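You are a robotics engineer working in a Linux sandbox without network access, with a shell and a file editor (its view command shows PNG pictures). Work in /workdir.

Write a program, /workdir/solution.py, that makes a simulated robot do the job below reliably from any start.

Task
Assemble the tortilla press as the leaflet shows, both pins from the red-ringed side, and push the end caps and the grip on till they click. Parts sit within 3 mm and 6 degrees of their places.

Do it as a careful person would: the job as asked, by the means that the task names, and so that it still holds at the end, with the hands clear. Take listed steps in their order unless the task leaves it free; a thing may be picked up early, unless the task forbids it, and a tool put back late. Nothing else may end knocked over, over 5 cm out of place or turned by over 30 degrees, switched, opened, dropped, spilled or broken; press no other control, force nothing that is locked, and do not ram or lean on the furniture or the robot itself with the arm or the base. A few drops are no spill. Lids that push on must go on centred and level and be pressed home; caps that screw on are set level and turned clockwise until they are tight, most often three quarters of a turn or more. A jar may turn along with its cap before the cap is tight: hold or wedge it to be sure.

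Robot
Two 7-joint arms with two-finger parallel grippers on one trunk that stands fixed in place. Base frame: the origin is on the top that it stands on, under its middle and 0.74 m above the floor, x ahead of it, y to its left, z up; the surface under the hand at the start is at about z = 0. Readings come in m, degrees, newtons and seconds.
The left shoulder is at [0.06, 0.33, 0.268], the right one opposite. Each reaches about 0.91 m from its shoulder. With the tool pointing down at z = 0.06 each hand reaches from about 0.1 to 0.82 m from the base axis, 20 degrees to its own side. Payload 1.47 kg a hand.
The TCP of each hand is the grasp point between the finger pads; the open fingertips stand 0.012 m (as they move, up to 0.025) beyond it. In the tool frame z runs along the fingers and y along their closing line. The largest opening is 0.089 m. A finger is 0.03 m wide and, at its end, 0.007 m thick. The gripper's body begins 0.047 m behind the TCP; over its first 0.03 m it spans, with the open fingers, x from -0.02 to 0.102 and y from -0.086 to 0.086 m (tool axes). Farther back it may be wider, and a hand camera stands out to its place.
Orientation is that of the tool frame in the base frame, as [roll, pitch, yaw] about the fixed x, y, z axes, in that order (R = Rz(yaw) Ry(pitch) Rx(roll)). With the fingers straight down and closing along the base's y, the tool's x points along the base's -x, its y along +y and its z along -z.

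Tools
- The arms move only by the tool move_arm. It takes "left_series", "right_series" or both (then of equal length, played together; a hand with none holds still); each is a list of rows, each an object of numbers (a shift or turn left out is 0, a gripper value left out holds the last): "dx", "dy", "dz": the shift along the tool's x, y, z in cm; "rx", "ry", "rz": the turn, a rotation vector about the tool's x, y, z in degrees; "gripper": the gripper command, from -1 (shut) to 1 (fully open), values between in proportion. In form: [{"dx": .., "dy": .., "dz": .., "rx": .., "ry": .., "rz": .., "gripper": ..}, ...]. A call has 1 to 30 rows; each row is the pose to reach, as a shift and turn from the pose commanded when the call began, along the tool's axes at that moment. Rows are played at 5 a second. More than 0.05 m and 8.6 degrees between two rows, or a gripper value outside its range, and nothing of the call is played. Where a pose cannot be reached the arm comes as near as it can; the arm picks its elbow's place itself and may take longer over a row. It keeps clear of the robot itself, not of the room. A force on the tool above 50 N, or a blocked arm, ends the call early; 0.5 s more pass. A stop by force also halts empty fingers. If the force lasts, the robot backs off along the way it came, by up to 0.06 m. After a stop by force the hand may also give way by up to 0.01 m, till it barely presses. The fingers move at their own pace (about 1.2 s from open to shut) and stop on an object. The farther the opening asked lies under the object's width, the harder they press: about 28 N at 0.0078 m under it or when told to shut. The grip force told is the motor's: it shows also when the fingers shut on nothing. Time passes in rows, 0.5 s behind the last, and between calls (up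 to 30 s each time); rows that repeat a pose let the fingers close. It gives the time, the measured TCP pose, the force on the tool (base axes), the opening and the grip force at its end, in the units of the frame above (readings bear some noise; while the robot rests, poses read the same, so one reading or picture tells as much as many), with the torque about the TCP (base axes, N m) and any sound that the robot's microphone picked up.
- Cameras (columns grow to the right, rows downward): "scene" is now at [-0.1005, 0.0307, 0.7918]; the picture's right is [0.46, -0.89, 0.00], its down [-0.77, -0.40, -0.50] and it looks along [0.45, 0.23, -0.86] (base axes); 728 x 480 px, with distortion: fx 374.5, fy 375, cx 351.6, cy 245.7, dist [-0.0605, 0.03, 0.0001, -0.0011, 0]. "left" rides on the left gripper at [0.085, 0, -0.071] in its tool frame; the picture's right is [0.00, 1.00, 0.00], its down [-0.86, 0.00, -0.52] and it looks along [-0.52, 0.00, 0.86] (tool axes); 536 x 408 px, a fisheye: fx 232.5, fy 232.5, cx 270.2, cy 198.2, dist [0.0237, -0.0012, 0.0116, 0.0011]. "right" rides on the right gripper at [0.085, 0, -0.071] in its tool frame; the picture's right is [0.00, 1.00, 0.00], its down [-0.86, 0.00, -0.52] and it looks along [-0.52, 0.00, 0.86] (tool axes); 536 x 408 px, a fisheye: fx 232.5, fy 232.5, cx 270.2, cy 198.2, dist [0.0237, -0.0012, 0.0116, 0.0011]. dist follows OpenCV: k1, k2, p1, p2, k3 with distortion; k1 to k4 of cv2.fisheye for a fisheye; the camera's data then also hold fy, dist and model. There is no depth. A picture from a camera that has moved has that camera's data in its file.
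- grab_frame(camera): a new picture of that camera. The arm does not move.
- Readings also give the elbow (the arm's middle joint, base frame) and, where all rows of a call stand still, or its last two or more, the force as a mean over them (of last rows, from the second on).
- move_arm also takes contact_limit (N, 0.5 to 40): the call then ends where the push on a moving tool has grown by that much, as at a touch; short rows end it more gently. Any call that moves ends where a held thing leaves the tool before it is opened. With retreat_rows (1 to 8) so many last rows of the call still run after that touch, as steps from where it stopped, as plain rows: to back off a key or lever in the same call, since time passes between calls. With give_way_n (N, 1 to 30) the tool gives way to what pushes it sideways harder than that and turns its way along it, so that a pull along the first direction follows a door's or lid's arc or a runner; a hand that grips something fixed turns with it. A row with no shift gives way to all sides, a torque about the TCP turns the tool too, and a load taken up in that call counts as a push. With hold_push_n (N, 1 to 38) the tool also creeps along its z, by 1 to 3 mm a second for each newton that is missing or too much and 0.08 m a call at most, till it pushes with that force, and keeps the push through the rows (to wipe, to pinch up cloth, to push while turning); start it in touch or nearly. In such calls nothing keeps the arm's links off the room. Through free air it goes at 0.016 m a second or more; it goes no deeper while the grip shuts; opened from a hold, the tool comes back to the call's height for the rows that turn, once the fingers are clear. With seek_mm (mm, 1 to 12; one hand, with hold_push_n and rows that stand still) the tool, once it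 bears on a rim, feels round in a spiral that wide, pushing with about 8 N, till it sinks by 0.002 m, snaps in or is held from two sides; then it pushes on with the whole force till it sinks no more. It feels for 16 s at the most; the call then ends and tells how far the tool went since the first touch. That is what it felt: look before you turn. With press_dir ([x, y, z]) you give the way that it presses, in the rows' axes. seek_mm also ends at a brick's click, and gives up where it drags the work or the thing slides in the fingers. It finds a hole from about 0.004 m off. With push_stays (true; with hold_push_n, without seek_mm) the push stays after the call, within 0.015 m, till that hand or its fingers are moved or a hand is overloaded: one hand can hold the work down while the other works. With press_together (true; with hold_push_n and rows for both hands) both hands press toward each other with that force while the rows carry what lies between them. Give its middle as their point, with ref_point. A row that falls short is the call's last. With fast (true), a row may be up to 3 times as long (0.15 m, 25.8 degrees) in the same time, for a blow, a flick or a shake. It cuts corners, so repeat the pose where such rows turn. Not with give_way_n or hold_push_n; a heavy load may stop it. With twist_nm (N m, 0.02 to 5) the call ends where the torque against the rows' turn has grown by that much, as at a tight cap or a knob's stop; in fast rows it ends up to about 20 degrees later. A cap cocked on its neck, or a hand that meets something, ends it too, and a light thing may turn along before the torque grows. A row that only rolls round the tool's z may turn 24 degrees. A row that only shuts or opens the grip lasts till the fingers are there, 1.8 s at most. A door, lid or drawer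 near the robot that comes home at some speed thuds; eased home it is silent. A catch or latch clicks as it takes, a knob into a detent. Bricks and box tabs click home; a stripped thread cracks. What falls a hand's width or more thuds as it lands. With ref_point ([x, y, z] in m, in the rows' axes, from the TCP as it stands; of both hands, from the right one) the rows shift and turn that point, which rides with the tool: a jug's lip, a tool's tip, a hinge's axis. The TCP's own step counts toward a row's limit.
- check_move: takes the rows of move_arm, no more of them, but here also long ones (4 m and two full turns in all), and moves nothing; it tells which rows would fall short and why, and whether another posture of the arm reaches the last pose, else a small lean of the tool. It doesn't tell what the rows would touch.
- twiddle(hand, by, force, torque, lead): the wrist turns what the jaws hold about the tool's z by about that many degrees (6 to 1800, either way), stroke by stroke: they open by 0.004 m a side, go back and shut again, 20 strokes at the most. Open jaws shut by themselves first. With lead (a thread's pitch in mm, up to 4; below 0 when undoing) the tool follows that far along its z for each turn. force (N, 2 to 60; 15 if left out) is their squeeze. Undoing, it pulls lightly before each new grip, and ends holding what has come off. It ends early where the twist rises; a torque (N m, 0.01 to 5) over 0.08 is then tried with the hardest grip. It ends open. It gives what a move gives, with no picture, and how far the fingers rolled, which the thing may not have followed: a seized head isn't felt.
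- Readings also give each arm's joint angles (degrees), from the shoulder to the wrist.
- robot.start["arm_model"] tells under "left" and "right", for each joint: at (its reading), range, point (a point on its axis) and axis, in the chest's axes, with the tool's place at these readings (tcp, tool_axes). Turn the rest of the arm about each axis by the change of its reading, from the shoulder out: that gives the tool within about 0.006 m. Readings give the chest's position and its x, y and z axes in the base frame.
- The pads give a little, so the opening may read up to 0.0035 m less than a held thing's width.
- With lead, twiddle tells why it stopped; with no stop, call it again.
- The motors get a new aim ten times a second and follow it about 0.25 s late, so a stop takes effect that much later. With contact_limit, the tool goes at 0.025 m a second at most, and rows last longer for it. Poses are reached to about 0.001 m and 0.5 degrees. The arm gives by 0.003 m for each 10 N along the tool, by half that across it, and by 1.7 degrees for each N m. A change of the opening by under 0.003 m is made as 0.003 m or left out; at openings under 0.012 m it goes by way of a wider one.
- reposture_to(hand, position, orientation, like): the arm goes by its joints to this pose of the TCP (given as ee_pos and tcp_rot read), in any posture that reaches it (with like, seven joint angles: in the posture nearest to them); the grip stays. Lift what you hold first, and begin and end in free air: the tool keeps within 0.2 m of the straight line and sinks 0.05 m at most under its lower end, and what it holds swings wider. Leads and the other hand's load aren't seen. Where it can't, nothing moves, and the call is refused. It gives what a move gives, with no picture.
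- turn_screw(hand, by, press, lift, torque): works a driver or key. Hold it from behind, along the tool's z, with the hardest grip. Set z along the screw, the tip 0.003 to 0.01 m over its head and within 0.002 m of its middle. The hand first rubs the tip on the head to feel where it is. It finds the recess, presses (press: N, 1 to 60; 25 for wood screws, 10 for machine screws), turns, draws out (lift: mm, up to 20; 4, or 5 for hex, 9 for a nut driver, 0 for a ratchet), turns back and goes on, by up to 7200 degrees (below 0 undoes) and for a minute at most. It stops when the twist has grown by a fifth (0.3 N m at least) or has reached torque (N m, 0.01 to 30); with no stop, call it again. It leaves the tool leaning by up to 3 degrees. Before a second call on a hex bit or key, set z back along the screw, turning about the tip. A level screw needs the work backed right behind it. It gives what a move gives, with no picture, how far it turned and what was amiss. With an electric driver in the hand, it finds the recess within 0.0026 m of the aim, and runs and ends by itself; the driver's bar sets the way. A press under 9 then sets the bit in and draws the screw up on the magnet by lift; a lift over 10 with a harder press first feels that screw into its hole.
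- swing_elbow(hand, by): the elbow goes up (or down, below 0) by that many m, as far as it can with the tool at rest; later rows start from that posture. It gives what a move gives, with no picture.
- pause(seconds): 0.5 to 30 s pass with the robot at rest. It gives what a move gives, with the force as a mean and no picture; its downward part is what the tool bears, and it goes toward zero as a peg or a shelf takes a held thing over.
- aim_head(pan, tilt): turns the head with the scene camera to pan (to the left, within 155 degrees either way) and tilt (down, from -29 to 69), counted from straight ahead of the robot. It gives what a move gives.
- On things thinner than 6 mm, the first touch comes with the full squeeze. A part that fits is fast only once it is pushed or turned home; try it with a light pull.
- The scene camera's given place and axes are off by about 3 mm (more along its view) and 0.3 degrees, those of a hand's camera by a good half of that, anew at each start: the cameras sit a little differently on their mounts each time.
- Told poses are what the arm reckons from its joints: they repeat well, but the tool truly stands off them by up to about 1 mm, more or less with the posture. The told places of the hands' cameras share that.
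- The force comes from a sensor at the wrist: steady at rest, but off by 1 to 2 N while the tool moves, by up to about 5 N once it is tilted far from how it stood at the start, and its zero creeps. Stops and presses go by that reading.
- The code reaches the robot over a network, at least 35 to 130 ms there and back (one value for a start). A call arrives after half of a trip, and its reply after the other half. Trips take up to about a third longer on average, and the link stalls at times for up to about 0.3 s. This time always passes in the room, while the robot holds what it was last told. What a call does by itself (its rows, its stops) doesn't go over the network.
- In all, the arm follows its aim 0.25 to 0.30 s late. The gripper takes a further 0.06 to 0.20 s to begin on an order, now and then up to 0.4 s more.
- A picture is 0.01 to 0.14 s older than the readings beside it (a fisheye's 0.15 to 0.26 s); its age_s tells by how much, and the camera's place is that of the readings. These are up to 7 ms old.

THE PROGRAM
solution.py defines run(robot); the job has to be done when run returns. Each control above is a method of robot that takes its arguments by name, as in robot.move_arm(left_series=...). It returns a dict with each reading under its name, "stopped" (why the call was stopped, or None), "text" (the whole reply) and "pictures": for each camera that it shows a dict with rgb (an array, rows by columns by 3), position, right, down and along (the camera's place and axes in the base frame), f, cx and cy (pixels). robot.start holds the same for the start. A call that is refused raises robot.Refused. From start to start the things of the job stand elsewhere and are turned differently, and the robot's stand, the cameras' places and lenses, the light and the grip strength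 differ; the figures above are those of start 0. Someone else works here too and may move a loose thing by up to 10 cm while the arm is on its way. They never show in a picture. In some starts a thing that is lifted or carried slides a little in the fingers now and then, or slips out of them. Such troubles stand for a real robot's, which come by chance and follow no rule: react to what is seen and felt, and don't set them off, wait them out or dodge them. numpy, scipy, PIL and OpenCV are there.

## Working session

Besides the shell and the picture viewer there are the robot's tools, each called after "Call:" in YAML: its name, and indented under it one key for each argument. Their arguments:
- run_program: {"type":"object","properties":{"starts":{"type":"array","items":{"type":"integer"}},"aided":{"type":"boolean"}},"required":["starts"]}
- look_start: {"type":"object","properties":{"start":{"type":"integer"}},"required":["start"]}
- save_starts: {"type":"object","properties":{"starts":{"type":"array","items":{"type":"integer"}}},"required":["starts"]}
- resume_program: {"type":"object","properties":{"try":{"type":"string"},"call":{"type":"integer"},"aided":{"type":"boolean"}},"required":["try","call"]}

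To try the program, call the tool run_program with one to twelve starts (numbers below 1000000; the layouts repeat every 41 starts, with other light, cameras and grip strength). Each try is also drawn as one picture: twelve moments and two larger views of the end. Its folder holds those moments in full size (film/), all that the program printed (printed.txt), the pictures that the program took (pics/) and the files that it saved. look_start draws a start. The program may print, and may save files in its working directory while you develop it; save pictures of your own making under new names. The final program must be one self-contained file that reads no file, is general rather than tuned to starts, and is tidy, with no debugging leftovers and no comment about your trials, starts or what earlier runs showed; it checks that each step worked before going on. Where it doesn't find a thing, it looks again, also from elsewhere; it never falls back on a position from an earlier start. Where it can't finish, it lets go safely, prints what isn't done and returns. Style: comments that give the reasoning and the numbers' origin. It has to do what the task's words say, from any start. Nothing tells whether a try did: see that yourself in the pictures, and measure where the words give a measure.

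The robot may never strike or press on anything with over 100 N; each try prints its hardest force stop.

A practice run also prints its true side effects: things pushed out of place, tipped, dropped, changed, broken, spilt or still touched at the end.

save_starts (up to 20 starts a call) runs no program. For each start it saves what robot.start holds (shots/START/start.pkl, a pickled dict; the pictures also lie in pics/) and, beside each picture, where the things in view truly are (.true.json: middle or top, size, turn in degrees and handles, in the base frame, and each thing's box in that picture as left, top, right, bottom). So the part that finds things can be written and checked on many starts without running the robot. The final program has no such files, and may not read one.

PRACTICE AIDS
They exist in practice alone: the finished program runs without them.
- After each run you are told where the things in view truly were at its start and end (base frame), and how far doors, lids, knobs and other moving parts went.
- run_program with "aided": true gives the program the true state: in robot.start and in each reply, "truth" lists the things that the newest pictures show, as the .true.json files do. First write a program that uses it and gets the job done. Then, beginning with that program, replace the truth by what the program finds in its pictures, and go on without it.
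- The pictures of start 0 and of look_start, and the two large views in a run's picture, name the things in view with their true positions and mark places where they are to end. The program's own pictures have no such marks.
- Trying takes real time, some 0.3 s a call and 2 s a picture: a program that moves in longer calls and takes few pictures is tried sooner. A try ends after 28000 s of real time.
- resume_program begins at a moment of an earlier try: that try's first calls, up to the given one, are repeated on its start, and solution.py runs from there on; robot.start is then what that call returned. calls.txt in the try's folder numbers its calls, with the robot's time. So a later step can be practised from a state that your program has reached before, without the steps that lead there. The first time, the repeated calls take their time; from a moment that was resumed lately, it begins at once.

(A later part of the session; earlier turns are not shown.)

```bash
cd /workdir; tail -n +16 runs/015_start22/trace.txt | cut -c1-170
```

```text
   #28 track plate True 0.93/0.93 n=350 d=(-0.2 0.2 0.0 | 0.0 0.0 0.2)
   #29 t=59.3 l lim=6 F=[-0.1, -0.4, 1.6] w=0.03 
#32 t=63.1 present left
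   #35 t=69.5 l lim=5 F=[0.4, 0.2, -5.0] w=0.0159 
   #36 track plate held True 0.52/0.88 n=307 d=(-0.1 0.1 -6.1 | -0.4 0.0 0.4)
   #36 track base True 0.90/0.90 n=165 d=(-0.6 0.6 -0.3 | 0.0 0.0 0.4)
   #37 t=71.1 l lim=5 F=[0.3, -0.1, -5.2] w=0.0159 
   #38 track plate held True 0.88/0.89 n=307 d=(-0.0 0.0 -0.1 | 0.0 -0.0 0.0)
   #38 track base True 0.90/0.90 n=152 d=(-0.0 0.0 0.0 | 0.0 0.0 -0.0)
   #39 t=72.5 l lim=5 F=[0.3, 0.1, -5.3] w=0.0159 
   #40 t=75.3 l lim=7 F=[1.1, -0.7, 1.1] w=0.0159 
   lowered to -4.0
   #43 track base True 0.86/0.86 n=279 d=(-0.0 0.3 0.1 | 0.0 0.0 -0.1)
   #43 track plate True 0.81/0.81 n=350 d=(-0.3 0.7 -0.5 | 0.0 0.0 -0.1)
   left at (-0.3 0.7 -0.5 | 0.0 0.0 -0.1)
#43 t=78.9 make_reachable 
#43 t=78.9 inspect pin
   #45 search pin(416.0 -560.8 19.5 | 0.0 0.0 -66.3)
#45 t=82.0 pick pin right lean 12 at (416.0 -560.8 19.5 | 0.0 0.0 -66.3)
   #47 track pin True 0.92/0.92 n=46 d=(-1.0 -0.3 0.0 | 0.0 0.0 -1.7)
   #48 t=89.7 r lim=6 F=[-0.2, 0.1, -0.1] w=0.0333 
#51 t=93.4 present right
   #54 t=102.5 r lim=5 F=[-0.2, 0.4, -0.5] w=0.0192 
   #55 track pin held True 0.77/0.80 n=107 d=(-0.1 0.0 -0.1 | 0.0 -0.0 -0.1)
   #55 track base True 0.95/0.95 n=117 d=(1.0 -0.7 -0.1 | 0.0 0.0 -0.3)
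   #56 t=103.9 r lim=5 F=[-0.3, 0.2, -0.6] w=0.0192 
   #57 t=108.4 r lim=6 F=[-0.9, -0.1, -0.5] w=0.0192 
   short by 0.0
   #60 track base True 0.90/0.90 n=193 d=(-0.0 -0.4 0.1 | 0.0 0.0 -0.1)
   #60 track pin True 0.77/0.84 n=45 d=(0.6 0.1 -1.0 | 0.0 0.0 -0.3)
   left at (0.6 0.1 -1.0 | 0.0 0.0 -0.3)
#60 t=110.9 inspect cap
   #62 search cap(274.8 -461.0 10.0 | 0.0 0.0 -115.0)
   hole 0.820524
#64 t=119.2 pick cap right lean 0 at (275.8 -461.1 10.0 | 0.0 0.0 -114.4)
   #66 track cap True 1.00/1.00 n=39 d=(0.6 -0.6 0.0 | 0.0 0.0 0.4)
   #67 t=125.6 r lim=6 F=[0.3, 0.0, 0.1] w=0.0348 
#70 t=129.4 present right
   swing {'hand': 'right', 'by': 0.05652863295223043} [0.6, -15.4, 41.1, 150.0, 15.1, 43.1, 119.4]
   #73 t=137.5 r lim=5 F=[0.2, 0.4, 0.0] w=0.0207 
   #74 track cap held True 0.99/1.00 n=24 d=(-0.2 0.0 -0.0 | -0.0 0.0 -0.0)
   #74 track base True 0.90/0.91 n=144 d=(0.7 0.0 0.0 | 0.0 0.0 0.1)
   #75 t=138.8 r lim=5 F=[0.2, 0.5, 0.0] w=0.0207 
   #76 t=140.9 r lim=6 F=[0.0, 4.2, -0.7] w=0.0207 
   short by 0.0
   #79 track base True 0.90/0.90 n=227 d=(0.1 0.2 -0.2 | 0.0 0.0 0.0)
   #79 track cap True 0.98/0.99 n=27 d=(0.3 -0.1 -0.0 | 0.0 0.0 -0.0)
   left at (0.3 -0.1 -0.0 | 0.0 0.0 -0.0)
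#79 t=143.6 click_cap pin cap
   #81 track base True 0.87/0.87 n=127 d=(0.2 0.3 -0.2 | 0.0 0.0 -0.4)
   #81 track pin True 1.00/1.00 n=38 d=(1.1 0.0 -0.0 | 0.0 0.0 -0.0)
   #81 track cap True 0.99/0.99 n=31 d=(-0.5 0.4 -0.1 | 0.0 0.0 -0.1)
   #82 t=149.6 r lim=4 F=[0.2, 0.2, 0.2] w=0.0888 
   #83 t=155.3 r lim=None F=[-1.2, -0.1, 3.0] w=0.0813 heard=snap
#86 t=159.0 inspect lever
   #88 search lever(430.2 194.1 8.0 | 0.0 0.0 -90.3)
#88 t=160.7 pick lever left lean 0 at (430.2 194.1 8.0 | 0.0 0.0 -90.3)
   #90 track lever True 0.96/0.96 n=178 d=(-1.6 0.8 0.0 | 0.0 0.0 0.1)
   #91 t=168.6 l lim=6 F=[0.4, 0.1, -0.5] w=0.0261 
#94 t=172.3 present left
   #96 t=176.4 l lim=None F=[0.3, -0.2, -0.3] w=0.0 LEFT
Mishap: the lever slipped out of the fingers
#96 t=176.4 recover 
#99 t=180.1 inspect lever
   #101 search lever(490.6 113.4 8.0 | 0.0 0.0 -90.4)
   #103 search lever(490.3 113.7 8.0 | 0.0 0.0 -90.3)
#103 t=184.2 pick lever left lean 0 at (490.3 113.7 8.0 | 0.0 0.0 -90.3)
   #105 track lever True 0.93/0.93 n=177 d=(0.2 0.1 0.0 | 0.0 0.0 0.0)
   #106 t=189.3 l lim=6 F=[0.2, 0.1, -0.4] w=0.0255 
#109 t=193.1 present left
   #111 t=196.9 l lim=5 F=[0.1, -0.6, -1.3] w=0.012 
   #112 track lever held True 0.77/0.79 n=119 d=(-0.2 0.2 0.1 | 0.2 -0.0 0.1)
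   #112 track base True 0.86/0.86 n=203 d=(-1.9 0.5 0.0 | 0.0 0.0 0.7)
   #113 t=198.2 l lim=5 F=[0.1, -0.2, -1.5] w=0.012 
   #114 t=201.1 l lim=4 F=[0.2, 0.7, 0.4] w=0.012 TOUCH
   lowered to -1.0
   #117 track base True 0.87/0.87 n=233 d=(0.0 0.3 -0.1 | 0.0 0.0 0.0)
   #117 track lever True 0.85/0.85 n=178 d=(-0.3 1.1 -0.1 | 0.0 0.0 0.2)
   left at (-0.3 1.1 -0.1 | 0.0 0.0 0.2)
#117 t=203.8 inspect pin
   #119 search pin(471.0 -539.6 19.5 | 0.0 0.0 -66.3)
#119 t=206.7 pick pin right lean 0 at (471.0 -539.6 19.5 | 0.0 0.0 -66.3)
   #121 track pin True 0.95/0.93 n=47 d=(-1.5 -0.3 0.0 | 0.0 0.0 -1.9)
   #122 t=214.1 r lim=6 F=[0.2, 0.2, 0.0] w=0.0333 
#125 t=218.0 present right
   #128 t=225.6 r lim=5 F=[0.1, 0.1, -0.3] w=0.0192 
   #129 track pin held True 0.89/0.89 n=107 d=(0.1 0.0 -0.1 | -0.0 0.1 -0.9)
   #129 track base True 0.91/0.90 n=124 d=(0.5 -1.3 0.0 | 0.0 0.0 -0.3)
   #130 t=227.0 r lim=5 F=[0.2, 0.0, -0.4] w=0.0192 
   #131 t=231.3 r lim=6 F=[0.8, -0.2, -1.5] w=0.0192 
   short by 0.0
   #134 track base True 0.88/0.88 n=227 d=(-0.2 0.1 -0.3 | 0.0 0.0 -0.2)
   #134 track pin True 0.81/0.82 n=47 d=(-0.6 0.0 -0.2 | 0.0 0.0 -0.1)
   left at (-0.6 0.0 -0.2 | 0.0 0.0 -0.1)
#134 t=234.0 inspect cap
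   #136 search cap(292.1 -390.8 10.0 | 0.0 0.0 -113.6)
   hole 0.78454834
#138 t=245.1 pick cap right lean 0 at (291.9 -391.1 10.0 | 0.0 0.0 -113.4)
   #140 track cap True 1.00/1.00 n=39 d=(0.8 -0.1 0.0 | 0.0 0.0 -0.2)
   #141 t=249.3 r lim=6 F=[0.2, 0.2, 0.1] w=0.0351 
#144 t=253.1 present right
   #146 t=259.0 r lim=5 F=[0.2, 0.3, 0.1] w=0.0207 
   #147 track cap held True 1.00/1.00 n=24 d=(-0.4 0.0 0.0 | -0.0 0.0 -0.0)
   #147 track base True 0.90/0.90 n=143 d=(0.9 0.2 0.3 | 0.0 0.0 0.1)
   #148 t=260.4 r lim=5 F=[0.0, 0.3, 0.0] w=0.0207 
   #149 t=262.4 r lim=6 F=[0.7, 2.7, -0.1] w=0.0207 
   short by 0.0
   #152 track base True 0.90/0.90 n=209 d=(0.1 0.1 -0.0 | 0.0 0.0 0.1)
   #152 track cap True 1.00/0.99 n=27 d=(0.4 -0.2 -0.0 | 0.0 0.0 0.0)
   left at (0.4 -0.2 -0.0 | 0.0 0.0 0.0)
#152 t=265.1 click_cap pin cap
   #155 track base True 0.91/0.92 n=144 d=(-0.9 -0.3 -0.1 | 0.0 0.0 -0.2)
   #155 track pin True 1.00/1.00 n=38 d=(2.7 -0.3 -0.1 | 0.0 0.0 -0.0)
   #155 track cap True 0.98/0.98 n=31 d=(-0.4 -0.4 -0.1 | 0.0 0.0 0.0)
   #156 t=276.9 r lim=4 F=[0.0, 0.2, 0.2] w=0.0888 
   #157 t=282.5 r lim=None F=[-1.9, 0.8, 2.8] w=0.0813 heard=snap
#160 t=286.3 inspect grip
   #162 search grip(354.1 282.7 11.0 | 0.0 0.0 13.0)
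   hole 0.7292858
#164 t=291.8 pick grip right lean 0 at (354.0 282.2 11.0 | 0.0 0.0 13.0)
   swing {'hand': 'right', 'by': 0.04274647888874128} [52.8, 46.2, 21.7, 77.7, -18.0, 59.5, 64.2]
   #168 track grip True 1.00/1.00 n=91 d=(0.3 -0.5 0.0 | 0.0 0.0 -0.2)
   #169 t=305.4 r lim=6 F=[0.1, 0.1, 0.0] w=0.0357 
#172 t=309.1 present right
   #174 t=315.2 r lim=5 F=[-0.1, 0.3, -0.1] w=0.0228 
   #175 track grip held True 0.99/0.99 n=71 d=(-0.2 -0.1 0.1 | -0.0 0.3 -0.1)
   #175 track base True 0.89/0.89 n=157 d=(0.6 0.2 0.2 | 0.0 0.0 0.0)
   #176 t=316.6 r lim=5 F=[-0.3, 0.2, -0.1] w=0.0228 
   #178 track base True 0.86/0.87 n=208 d=(-0.7 1.3 0.1 | 0.0 0.0 0.4)
   #179 t=326.3 l lim=6 F=[0.1, 0.0, -0.3] w=0.0351 
   #182 track grip held True 0.99/0.99 n=70 d=(0.0 -0.0 0.1 | -0.0 0.0 -0.1)
   #182 track base True 0.91/0.91 n=156 d=(1.1 -1.1 0.1 | 0.0 0.0 -0.3)
   #183 t=330.0 r lim=5 F=[-0.2, 0.3, -0.1] w=0.0228 
   #184 t=334.9 r lim=26 F=[-15.2, 0.0, 2.2] w=0.0228 
   short by -1.0
Mishap: the grip didn't click
#189 t=341.6 recover 
#191 t=343.9 pick grip right lean 0 at (381.9 -162.6 63.0 | 0.0 0.0 0.3)
   #193 track grip True 0.87/0.87 n=84 d=(1.4 -0.6 -0.0 | 0.0 0.0 -0.1)
   #194 t=348.0 r lim=6 F=[0.2, -0.1, 0.1] w=0.0351 
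#197 t=351.8 present right
   #199 t=355.5 r lim=5 F=[-0.1, 0.1, 0.0] w=0.0228 
   #200 track grip held True 0.65/0.97 n=73 d=(-0.7 -0.3 -9.1 | -0.0 6.7 -0.2)
   #200 track base True 0.93/0.92 n=155 d=(-0.5 2.9 0.2 | 0.0 0.0 0.3)
   #201 t=356.9 r lim=5 F=[-0.2, 0.0, -0.3] w=0.0228 
   #202 track grip held True 0.98/1.00 n=74 d=(0.0 -0.0 -0.1 | -0.0 0.1 -0.1)
   #202 track base True 0.93/0.93 n=175 d=(0.3 0.1 0.1 | 0.0 0.0 0.1)
   #203 t=358.3 r lim=5 F=[-0.2, 0.0, -0.2] w=0.0228 
   #205 track base True 0.87/0.87 n=198 d=(-1.0 0.6 -0.3 | 0.0 0.0 0.1)
   #206 t=362.5 l lim=6 F=[0.4, -0.4, -0.3] w=0.0345 
   #209 track grip held True 0.98/1.00 n=74 d=(-0.0 -0.0 -0.1 | -0.0 0.1 -0.1)
   #209 track base True 0.91/0.91 n=174 d=(0.7 -0.6 0.2 | 0.0 0.0 -0.1)
   #210 t=366.2 r lim=5 F=[-0.3, 0.3, -0.3] w=0.0228 
   #211 t=371.1 r lim=26 F=[-15.3, -0.2, 2.7] w=0.0228 
   short by -9.0
Mishap: the grip didn't click
#216 t=378.4 recover 
#218 t=380.9 pick grip right lean 0 at (384.9 -162.6 63.2 | 0.0 0.0 0.7)
   #220 track grip True 0.87/0.87 n=84 d=(2.1 -0.5 -0.0 | 0.0 0.0 0.3)
   #221 t=385.1 r lim=6 F=[0.0, 0.1, 0.0] w=0.0351 
#224 t=388.9 present right
   #226 t=392.6 r lim=5 F=[0.1, 0.1, -0.2] w=0.0228 
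   #227 track grip held True 0.66/0.92 n=73 d=(-1.1 -0.5 -9.9 | -0.0 7.5 -0.4)
   #227 track base True 0.89/0.90 n=154 d=(-0.2 3.3 0.1 | 0.0 0.0 0.3)
   #228 t=394.2 r lim=5 F=[-0.3, 0.4, -0.2] w=0.0228 
   #229 track grip held True 0.95/1.00 n=74 d=(0.0 -0.1 -0.1 | -0.0 0.1 -0.1)
   #229 track base True 0.90/0.90 n=179 d=(0.2 -0.2 0.0 | 0.0 0.0 -0.0)
   #230 t=395.6 r lim=5 F=[-0.3, 0.5, -0.3] w=0.0228 
   #232 track base True 0.87/0.87 n=199 d=(-0.8 0.8 -0.3 | 0.0 0.0 0.2)
   #233 t=399.6 l lim=6 F=[-0.1, -0.4, -0.4] w=0.0345 
   #236 track grip held True 0.95/1.00 n=74 d=(-0.0 -0.0 -0.1 | -0.0 0.1 -0.1)
   #236 track base True 0.91/0.91 n=178 d=(0.4 -0.5 0.2 | 0.0 0.0 -0.2)
   #237 t=403.2 r lim=5 F=[-0.2, 0.2, -0.3] w=0.0228 
   #238 t=406.9 r lim=26 F=[0.1, 0.2, -1.3] w=0.0213 TOUCH
   short by 26.6
Mishap: the grip didn't click
#243 t=413.4 recover 
#245 t=415.9 pick grip left lean 12 at (388.4 -162.4 63.2 | 0.0 0.0 1.0)
   #248 track grip True 0.56/0.53 n=80 d=(2.6 -1.4 -0.0 | 0.0 0.0 -1.0)
   #249 t=424.9 l lim=6 F=[0.4, -0.5, -0.8] w=0.0357 
Mishap: the fingers didn't close on the grip
#251 t=427.5 recover 
#254 t=431.4 inspect grip
   #257 search grip(336.4 -155.1 11.0 | 0.0 0.0 15.6)
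   #259 search grip MISSING
#259 t=438.7 find grip
   #261 search grip(337.8 -168.5 11.0 | 0.0 0.0 3.8)
   #263 search grip(336.5 -157.0 11.0 | 0.0 0.0 14.3)
   hole 0.15189898
   #267 t=449.6 l lim=None F=[0.3, -0.4, -0.7] w=0.0888 left hand out of reach, approached as far as the arm can=row 7 (row 7: the arm would meet the other arm; short by 
   hole -0.18026006
#268 t=449.6 pick grip left lean 12 at (336.8 -155.9 11.0 | 0.0 0.0 14.8)
   #271 track grip True 0.83/0.84 n=56 d=(0.8 -2.4 0.0 | 0.0 0.0 -1.4)
   #272 t=457.1 l lim=6 F=[0.4, -0.5, -0.8] w=0.0357 
#275 t=461.0 present left
   #277 t=464.4 l lim=5 F=[0.5, -0.3, -1.1] w=0.0228 
   #278 track grip held True 0.22/0.50 n=67 d=(-7.9 -0.6 1.2 | 0.0 -6.5 -0.6)
   #278 track base False 0.12/0.16 n=161 d=(0.0 0.0 0.0 | 0.0 0.0 0.0)
#279 t=466.2 find base
   #281 search base(462.1 -159.6 0.0 | 0.0 0.0 -86.7)
Mishap: the base wasn't where it had been
#281 t=469.9 recover 
#282 t=471.7 present left
   #285 t=477.7 l lim=5 F=[0.3, -0.6, -0.8] w=0.0228 
   #286 track grip held True 0.49/0.64 n=66 d=(0.7 -0.7 3.4 | 0.0 -2.4 -0.5)
   #286 track base True 0.91/0.91 n=160 d=(-1.6 -0.1 0.3 | 0.0 0.0 0.1)
   #287 t=479.1 l lim=5 F=[0.2, -0.9, -1.0] w=0.0228 
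   #288 track grip held True 0.67/0.73 n=65 d=(-1.0 -0.1 1.5 | 0.0 -2.0 -0.2)
   #288 track base True 0.89/0.89 n=169 d=(-0.0 0.3 0.4 | 0.0 0.0 -0.0)
   #289 t=480.5 l lim=5 F=[0.2, -0.7, -0.9] w=0.0228 
   #291 track base True 0.94/0.94 n=201 d=(1.7 -0.5 -0.0 | 0.0 0.0 -0.1)
   #292 t=486.2 r lim=6 F=[0.8, 0.5, 0.4] w=0.0351 
   #295 track grip held True 0.74/0.73 n=64 d=(-0.1 -0.0 0.0 | 0.0 -0.1 -0.0)
   #295 track base True 0.87/0.87 n=152 d=(-1.9 0.3 0.1 | 0.0 0.0 0.1)
   #296 t=489.9 l lim=5 F=[0.0, -0.6, -1.1] w=0.0228 
   #297 t=494.8 l lim=26 F=[-2.6, -0.2, 9.9] w=0.0228 
   short by -9.0
Mishap: the grip didn't click
Not done: the grip didn't click
END calls=302 t=502.6 cpu=25
```

```bash
cd /workdir && wc -l src/*.py tools/*.py && cat src/k_job.py
```

```text
   104 src/a_geom.py
   114 src/b_solids.py
    52 src/c_parts.py
   179 src/d_camera.py
   111 src/e_search.py
   114 src/f_body.py
   148 src/g_room.py
   172 src/h_arm.py
   180 src/i_plan.py
   206 src/j_sight.py
   283 src/k_job.py
     4 tools/build.py
    19 tools/cam.py
    57 tools/dev.py
    11 tools/layouts.py
    18 tools/log.py
    43 tools/meas.py
    11 tools/mont.py
    39 tools/offline.py
    30 tools/plotlay.py
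    95 tools/recorder.py
     8 tools/truth.py
  1998 total


# ----------------------------------------------------------------------------
# The job
# ----------------------------------------------------------------------------

class Job:
    def __init__(self, robot):
        self.link, self.room = Link(robot), Room()
        self.arms = {side: Arm(self.link, self.room, side) for side in SHOULDER}
        for side, arm in self.arms.items():
            arm.other = self.arms[OTHER[side]]
        self.sight, self.planner = Sight(self.link, self.room, self.arms), Planner(self.room)

    def pick(self, arm, part, G):
        """Grips the part and lifts it. Gives False, with nothing touched, if it lies otherwise than planned."""
        kind, planned = part.kind, part.pose
        for _ in range(3):
            before = part.pose
            arm.go(pose(HOVER) @ part.pose @ G, kind.opening, [part.pose @ G])
            picture = self.sight.look(arm.side)
            if not self.sight.track(part, picture, (3, 3, 0, 0, 0, 4), (8, 8, 0, 0, 0, 10)):
                self.sight.find(part, picture)
                return False
            if np.any(np.greater(gap(planned, part.pose), (0.015, 15))):
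                return False
            if np.all(np.less(gap(before, part.pose), (0.004, 4))):
                break
        goal = part.pose @ G
        above = pose(0.7 * HOVER) @ goal
        if not arm.follow(steps(arm.pose, above, 0.01) + steps(above, goal, 0.01) + [goal], contact_limit=6):
            raise Mishap(f"the fingers met something on their way down to the {part.name}")
        if abs(arm.grip() - kind.width) > 4 * MM:
            part.inspected = False
            raise Mishap(f"the fingers didn't close on the {part.name}")
        arm.load = part
        part.put(part.pose, arm)
        arm.lift(0.045)
        return True

    def lay(self, arm, place):
        """Lays what the hand holds on the table."""
        part = arm.load
        arm.go(pose(HOVER) @ place @ inv(part.offset))
        self.measure_load(arm, self.sight.look(arm.side))
        self.lower(arm, place, 0.004)
        arm.release(part.kind.opening)
        part.put(place)
        arm.lift(0.05)

    def lower(self, arm, place, beyond):
        """Lowers the load till its weight is off the hand and it presses with some 3 N."""
        goal = place @ inv(arm.load.offset)
        near, below = pose(0.006 * UP) @ goal, pose(-beyond * UP) @ goal
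        arm.follow(steps(arm.pose, near, 0.005) + steps(near, below, 0.002),
                   contact_limit=7 if arm.load.kind is PLATES else 4)
        return arm.load.pose[2, 3] - place[2, 3]

    def fetch(self, part, seat):
        """Gets the part into a hand that can bring it to its seat."""
        if isinstance(part.carrier, Arm):
            return part.carrier
        for _ in range(6):
            if not part.inspected:
                self.sight.inspect(part)
            ways, holds = self.planner.direct(part, seat), self.planner.holds(part)
            if not ways or ways[0][0] > 2:
                aside = self.planner.lay_aside(part, seat, holds[:8]) if holds else None
                if aside and (not ways or aside[0] + (3 if part.kind is PINS else 1) < ways[0][0]):
                    _, side, G, place = aside
                    if self.pick(self.arms[side], part, G):
                        self.lay(self.arms[side], place)
                    continue
            if not ways:
                raise Mishap(f"no hand can take the {part.name} to its place")
            _, side, G = ways[0]
            if self.pick(self.arms[side], part, G):
                return self.arms[side]
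        raise Mishap(f"the {part.name} couldn't be taken up")

    def measure_load(self, arm, picture):
        """The jaws centre a part and square it, but between them it may slide and tip."""
        tight, loose = np.array([0.7, 0.3, 0.3, 0, 0.7, 0.7]), np.array([5, 0.5, 3, 0, 6, 1.5])
        if arm.load.kind in (PLATES, LEVERS):
            tight, loose = tight[[1, 0, 2, 4, 3, 5]], loose[[1, 0, 2, 4, 3, 5]]
        if not self.sight.track(arm.load, picture, tight, loose):
            raise Mishap(f"the {arm.load.name} doesn't sit in the fingers as it should")

    def measure_base(self, picture):
        return self.sight.track(self.room.base, picture, (1.5, 1.5, 0.5, 0, 0, 0.5), (8, 8, 0.5, 0, 0, 4))

    def present(self, arm, seat):
        """Brings the load to the stand-off before its seat, measuring both in the same picture."""
        part, base = arm.load, self.room.base
        way = seat.way(base.pose) @ inv(part.offset)
        arm.go(way[0], then=way[1:])
        if not arm.line(way[1], 0.008, contact_limit=5):
            raise Mishap(f"the {part.name} met something on its way down")
        self.align(arm, seat)

    def align(self, arm, seat):
        part, base = arm.load, self.room.base
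        for _ in range(3):
            picture = self.sight.look(arm.side)
            self.measure_load(arm, picture)
            if not self.measure_base(picture):
                arm.lift(0.06)
                self.sight.find(base)
                raise Mishap("the base wasn't where it had been")
            goal = seat.way(base.pose)[1] @ inv(part.offset)
            distance, angle = gap(arm.pose, goal)
            if not arm.line(goal, 0.004, contact_limit=5):
                raise Mishap(f"the {part.name} met something before its place")
            if distance < 0.003 and angle < 2:
                break

    def let_go(self, arm, seat):
        """Leaves the load on the press and looks from above where it stays."""
        part, base = arm.load, self.room.base
        arm.release(part.kind.opening)
        part.put(base.pose @ seat.pose, base)
        arm.lift(0.045)
        picture = self.sight.look(arm.side)
        self.measure_base(picture)
        self.sight.track(part, picture, (1.5, 1.5, 0.5, 0, 0, 1), (6, 6, 1, 0, 0, 5))
        return inv(seat.pose) @ part.offset

    def lay_in(self, part, seat):
        """Liner, plate and lever are lowered into their seats."""
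        arm = self.fetch(part, seat)
        self.present(arm, seat)
        if self.lower(arm, self.room.base.pose @ seat.pose, 0.004) > 0.003:
            raise Mishap(f"the {part.name} stopped above its seat")
        self.let_go(arm, seat)

    def slide(self, arm, seat, force, beyond=0.0):
        """Pushes the load from its stand-off to its seat. Tells by how much it stopped short."""
        place = self.room.base.pose @ seat.pose
        inward = -unit(self.room.base.pose[:3, :3] @ seat.stand_off)
        arm.way_out = arm.pose
        arm.line(moved(place, beyond * inward) @ inv(arm.load.offset), 0.004, contact_limit=force)
        return (place - arm.load.pose)[:3, 3] @ inward

    def insert_pin(self, pin, seat):
        arm = self.fetch(pin, seat)
        self.present(arm, seat)
        if self.slide(arm, seat, 6) > 0.002:
            raise Mishap("the pin didn't go through")
        self.let_go(arm, seat)

    def put_cap(self, cap, seat):
        arm = self.fetch(cap, seat)
        self.present(arm, seat)
        if self.slide(arm, seat, 6) > 0.002:
            raise Mishap("the cap didn't go onto the pin")
        self.let_go(arm, seat)

    def easiest(self, tools, opening, sides=SHOULDER):
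        options = [(cost + 0.5 * gap(self.arms[side].pose, self.room.base.pose @ G)[0], side, G) for side in sides
                   for cost, G in zip(self.planner.working(side, tools, opening), tools)]
        cost, side, G = min(options, key=lambda option: option[0])
        if not np.isfinite(cost):
            raise Mishap("no hand reaches the press")
        return self.arms[side], G

    def click_cap(self, pin, cap, tools):
        """The cap's catch takes more force than would push the press away, so one hand squeezes
        the pin's head and the cap together."""
        base = self.room.base
        arm, G = self.easiest(tools, OPEN)
        arm.go(pose(0.7 * HOVER) @ base.pose @ G, OPEN, [base.pose @ G])
        picture = self.sight.look(arm.side)
        self.measure_base(picture)
        for part in (pin, cap):
            self.sight.track(part, picture, (1.5, 0.5, 0.3, 0, 0, 0.5), (6, 0.5, 0.3, 0, 0, 2))
        head, end = pin.offset[0, 3] + 0.017, cap.offset[0, 3] - 0.018
        goal = base.pose @ shift((head + end) / 2) @ G
        above = pose(0.5 * HOVER) @ goal
        if not arm.follow(steps(arm.pose, above, 0.005) + steps(above, goal, 0.005), contact_limit=4):
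            raise Mishap("the jaws didn't go over the pin and its cap")
        arm.follow([goal], 0)
        heard = arm.heard
        arm.line(base.pose @ shift(-0.001) @ G, 0.002)
        clicked = "snap" in heard + arm.heard or arm.opening < 0.0824
        arm.release(OPEN)
        arm.lift(0.05)
        if not clicked:
            raise Mishap("the cap didn't click")

    def push_grip(self, grip, lever):
        """The grip clicks at 16 N and the press slides at 9 N, so the other hand holds it by an ear."""
        base, seat = self.room.base, GRIP_SEAT
        arm = self.fetch(grip, seat)
        holder = arm.other
        way = seat.way(base.pose) @ inv(grip.offset)
        G = HOLDS[self.planner.holding(arm.side, way[2])[0].argmin()]
        self.present(arm, seat)
        holder.go(pose(HOVER) @ base.pose @ G, HOLD_OPENING)
        self.measure_base(self.sight.look(holder.side))
        goal = base.pose @ G
        above = pose(0.7 * HOVER) @ goal
        if not holder.follow(steps(holder.pose, above, 0.01) + steps(above, goal, 0.01), contact_limit=6):
            raise Mishap("the fingers met something on their way down to the ear")
        holder.grip()
        self.align(arm, seat)
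        self.slide(arm, seat, 26, 0.009)
        heard = arm.heard
        arm.line(moved(arm.pose, 0.003 * unit(base.pose[:3, :3] @ seat.stand_off)))
        arm.release(grip.kind.opening)
        grip.put(base.pose @ seat.pose, base)
        holder.release(HOLD_OPENING)
        holder.lift(0.06)
        arm.lift(0.06)
        if "snap" not in heard:
            raise Mishap("the grip didn't click")

    def make_reachable(self):
        for _ in range(3):
            way = self.planner.work_place()
            if way is None:
                return
            side, G, places = way
            arm, base = self.arms[side], self.room.base
            arm.go(pose(1.5 * HOVER) @ base.pose @ G, TOW_OPENING, np.array(places[::3]) @ G)
            self.measure_base(self.sight.look(side))
            goal = base.pose @ G
            above = pose(1.2 * HOVER) @ goal
            if not arm.follow(steps(arm.pose, above, 0.01) + steps(above, goal, 0.01), contact_limit=6):
                raise Mishap("the fingers met something on their way down to the base")
            arm.grip()
            arm.follow([goal @ inv(G) @ inv(places[0]) @ T @ G for T in places[1:] + places[-1:]])
            base.put(arm.pose @ inv(G))
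            arm.release(TOW_OPENING)
            arm.lift(0.075)
            picture = self.sight.look(side)
            if not self.measure_base(picture):
                self.sight.find(base, picture)

    def recover(self, lay_down):
        """Gets both hands out of the work. A load stays in its hand, unless it is to be gripped anew."""
        for arm in self.arms.values():
            if arm.load is None:
                arm.release(max(arm.opening + 14 * MM, 0.035))
            elif arm.way_out is not None:
                arm.line(arm.way_out, 0.004, contact_limit=10)
            arm.way_out = None
            if arm.pose[2, 3] < 0.11:
                arm.lift(0.12 - arm.pose[2, 3])
        for arm in self.arms.values():
            if arm.load and lay_down:
                self.lay(arm, self.planner.nearest_spot(arm.side, arm.load))

    def attempt(self, step, *arguments):
        for count in range(1, 7):
            try:
                if count > 1:
                    self.recover(lay_down=count % 2)
                return step(*arguments)
            except Mishap as mishap:
                print("Mishap:", mishap)
                trouble = mishap
        raise trouble

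    def assemble(self):
        liner, plate, lever, grip, *small = self.room.parts
        self.sight.survey()
        self.attempt(self.lay_in, liner, LINER_SEAT)
        self.attempt(self.lay_in, plate, PLATE_SEAT)
        self.attempt(self.make_reachable)
        for k in (0, 1):
            if k:
                self.attempt(self.lay_in, lever, LEVER_SEAT)
            self.attempt(self.insert_pin, small[k], PIN_SEATS[k])
            self.attempt(self.put_cap, small[2 + k], CAP_SEATS[k])
            self.attempt(self.click_cap, small[k], small[2 + k], SQUEEZES[k])
        self.attempt(self.push_grip, grip, lever)


def run(robot):
    try:
        Job(robot).assemble()
    except Mishap as mishap:
        print("Not done:", mishap)
```

```bash
cd /workdir && cat src/a_geom.py src/c_parts.py
```

```text
import copy
import functools
import itertools

import cv2
import numpy as np
from scipy import ndimage
from scipy.spatial.transform import Rotation

MM = 0.001
UP = np.array([0.0, 0.0, 1.0])


# ----------------------------------------------------------------------------
# Poses (4 x 4 matrices; metres and degrees)
# ----------------------------------------------------------------------------

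def pose(p=(0, 0, 0), rot=None):
    T = np.eye(4)
    T[:3, 3] = p
    if rot is not None:
        T[:3, :3] = rot
    return T


def shift(x=0.0, y=0.0, z=0.0):
    return pose((x, y, z))


def turn(axis, degrees):
    c, s = np.cos(np.radians(degrees)), np.sin(np.radians(degrees))
    i, j = {"x": (1, 2), "y": (2, 0), "z": (0, 1)}[axis]
    T = np.eye(4)
    T[i, i] = T[j, j] = c
    T[i, j], T[j, i] = -s, s
    return T


def flat(x, y, yaw, z=0.0):
    return shift(x, y, z) @ turn("z", yaw)


def inv(T):
    return pose(-T[:3, :3].T @ T[:3, 3], T[:3, :3].T)


def apply(T, points):
    return np.asarray(points, float) @ T[:3, :3].T + T[:3, 3]


def rotvec(R):
    return Rotation.from_matrix(R[:3, :3]).as_rotvec()


def from_rotvec(v):
    return Rotation.from_rotvec(v).as_matrix()


def unit(v):
    v = np.asarray(v, float)
    return v / np.maximum(np.linalg.norm(v, axis=-1, keepdims=True), 1e-12)


def dot(a, b):
    return np.sum(a * b, -1, keepdims=True)


def across(v, axis):
    """The part of v at right angles to a unit axis."""
    return v - dot(v, axis) * axis


def wrap(degrees):
    return (degrees + 180.0) % 360.0 - 180.0


def heading(v):
    return float(np.degrees(np.arctan2(v[1], v[0])))


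def yaw_of(T):
    return heading(T[:3, 0])


def gap(A, B):
    """Distance (m) and angle (degrees) between two poses."""
    cos = (np.trace(A[:3, :3].T @ B[:3, :3]) - 1) / 2
    return float(np.linalg.norm(A[:3, 3] - B[:3, 3])), float(np.degrees(np.arccos(np.clip(cos, -1, 1))))


def blend(A, B, share):
    return pose(A[:3, 3] + share * (B[:3, 3] - A[:3, 3]),
                A[:3, :3] @ from_rotvec(share * rotvec(A[:3, :3].T @ B[:3, :3])))


def steps(A, B, length, angle=7.0):
    """Poses on the straight way from A to B, no farther apart than the length and the angle."""
    count = int(max(np.ceil(np.divide(gap(A, B), (length, angle))).max(), 1))
    return [blend(A, B, (k + 1) / count) for k in range(count)]


def moved(T, by):
    """T shifted along the axes it is given in."""
    return pose(T[:3, 3] + np.asarray(by, float), T[:3, :3])


# ----------------------------------------------------------------------------
# The parts (mm, measured by fitting these shapes to close pictures)
# The press's frame: origin on the table under the dish's middle, x to the red rings,
# y to the tall ears. Pins, caps and the grip have their x along their axis.
# ----------------------------------------------------------------------------

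HINGE = (0, -115, 38)       # middle of the plate's hinge
PIVOT = (0, 115, 61)        # middle of the lever's hinge


def mouths(centre, faces, radius):
    return [e for x, side in faces for e in mark(ring("x", centre, x, radius, 16), (side, 0, 0), True)]


def base_shape():
    solids = [lathe("z", (0, 0, 0), [(15.5, 88), (25.5, 88)], "metal", 72),
              box((-22, 22), (-124.8, 124.8), (11.5, 22), "metal")]
    arc = np.radians(np.linspace(12, 348, 60))
    marks = mark(np.c_[80.2 * np.cos(arc), 80.2 * np.sin(arc), np.full(60, 25.5)], (0, 0, 1))
    for centre, inner in ((HINGE, 13), (PIVOT, 7)):
        _, y, z = centre
        solids += [lathe("x", centre, [(-22, 9.7), (-21, 10.7), (-inner - 1, 10.7), (-inner, 9.7)], "metal"),
                   lathe("x", centre, [(inner, 9.7), (inner + 1, 10.7), (19, 10.7)], "metal"),
                   lathe("x", centre, [(19, 10.6), (21.7, 10.6), (22.7, 9.6)], "red")]
        solids += [box((s * inner, s * 22), (y - 9.7, y + 9.7), (22, z - 4.6), "metal") for s in (1, -1)]
        marks += mouths(centre, ((22.7, 1), (-22, -1), (inner, -1), (-inner, 1)), 6)
    return Shape(solids, marks, 2.0)


BASE = base_shape()
LINER = Shape([lathe("z", (0, 0, 0), [(0, 79.6), (3, 79.6)], "white", 72),
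               box((70, 93), (-13, 13), (0, 3), "white"),
               box((92.3, 112.1), (-12.8, 12.8), (0, 20.5), "white")], (), 2.0)
PLATE = Shape([lathe("z", (0, 0, 0), [(0, 83.8), (4, 83.8)], "metal", 72),
               box((-7, 7), (-44.4, 59.3), (4, 25), "metal"),
               box((-11.3, 11.3), (-109, -70.2), (2.5, 14.6), "metal"),
               lathe("x", (0, -114.6, 11.5), [(-11.3, 8.6), (-10.3, 9.6), (10.3, 9.6), (11.3, 8.6)], "metal")],
              (), 2.0)
LEVER = Shape([box((-5.7, 5.7), (-173.8, -5), (-7.5, 7.5), "metal"),
               lathe("x", (0, 0, 0), [(-5.7, 7.4), (-4.9, 8.2), (4.9, 8.2), (5.7, 7.4)], "metal"),
               lathe("y", (0, 0, 0), [(-234, 3.5), (-229.5, 5.5), (-173.8, 5.5)], "metal")],
              mouths((0, 0, 0), ((5.7, 1), (-5.7, -1)), 5), 2.0)
PIN = Shape([lathe("x", (0, 0, 0), [(0, 10), (16, 10), (17, 9)], "red"),
             lathe("x", (0, 0, 0), [(-60, 1.2), (-54, 3.7), (0, 3.7)], "metal")], (), 1.5)
CAP = Shape([lathe("x", (0, 0, 0), [(-18, 8.2), (-16, 10.2), (0, 10.2)], "black", 24, False)], (), 1.0)
GRIP = Shape([lathe("x", (0, 0, 0), [(-74.8, 7.3), (-68.5, 11.2), (0, 11.2)], "black", 24, False)], (), 1.5)

# The leaflet leans back on a stand; its origin is under its middle, with y pointing away from its face.
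LEAFLET = Shape([Solid([[(x, -96.5, 0), (x, 96.5, 0), (x, 40, 265), (x, 36, 265)] for x in (-210, 210)], "white")],
                (), 6.0)
```

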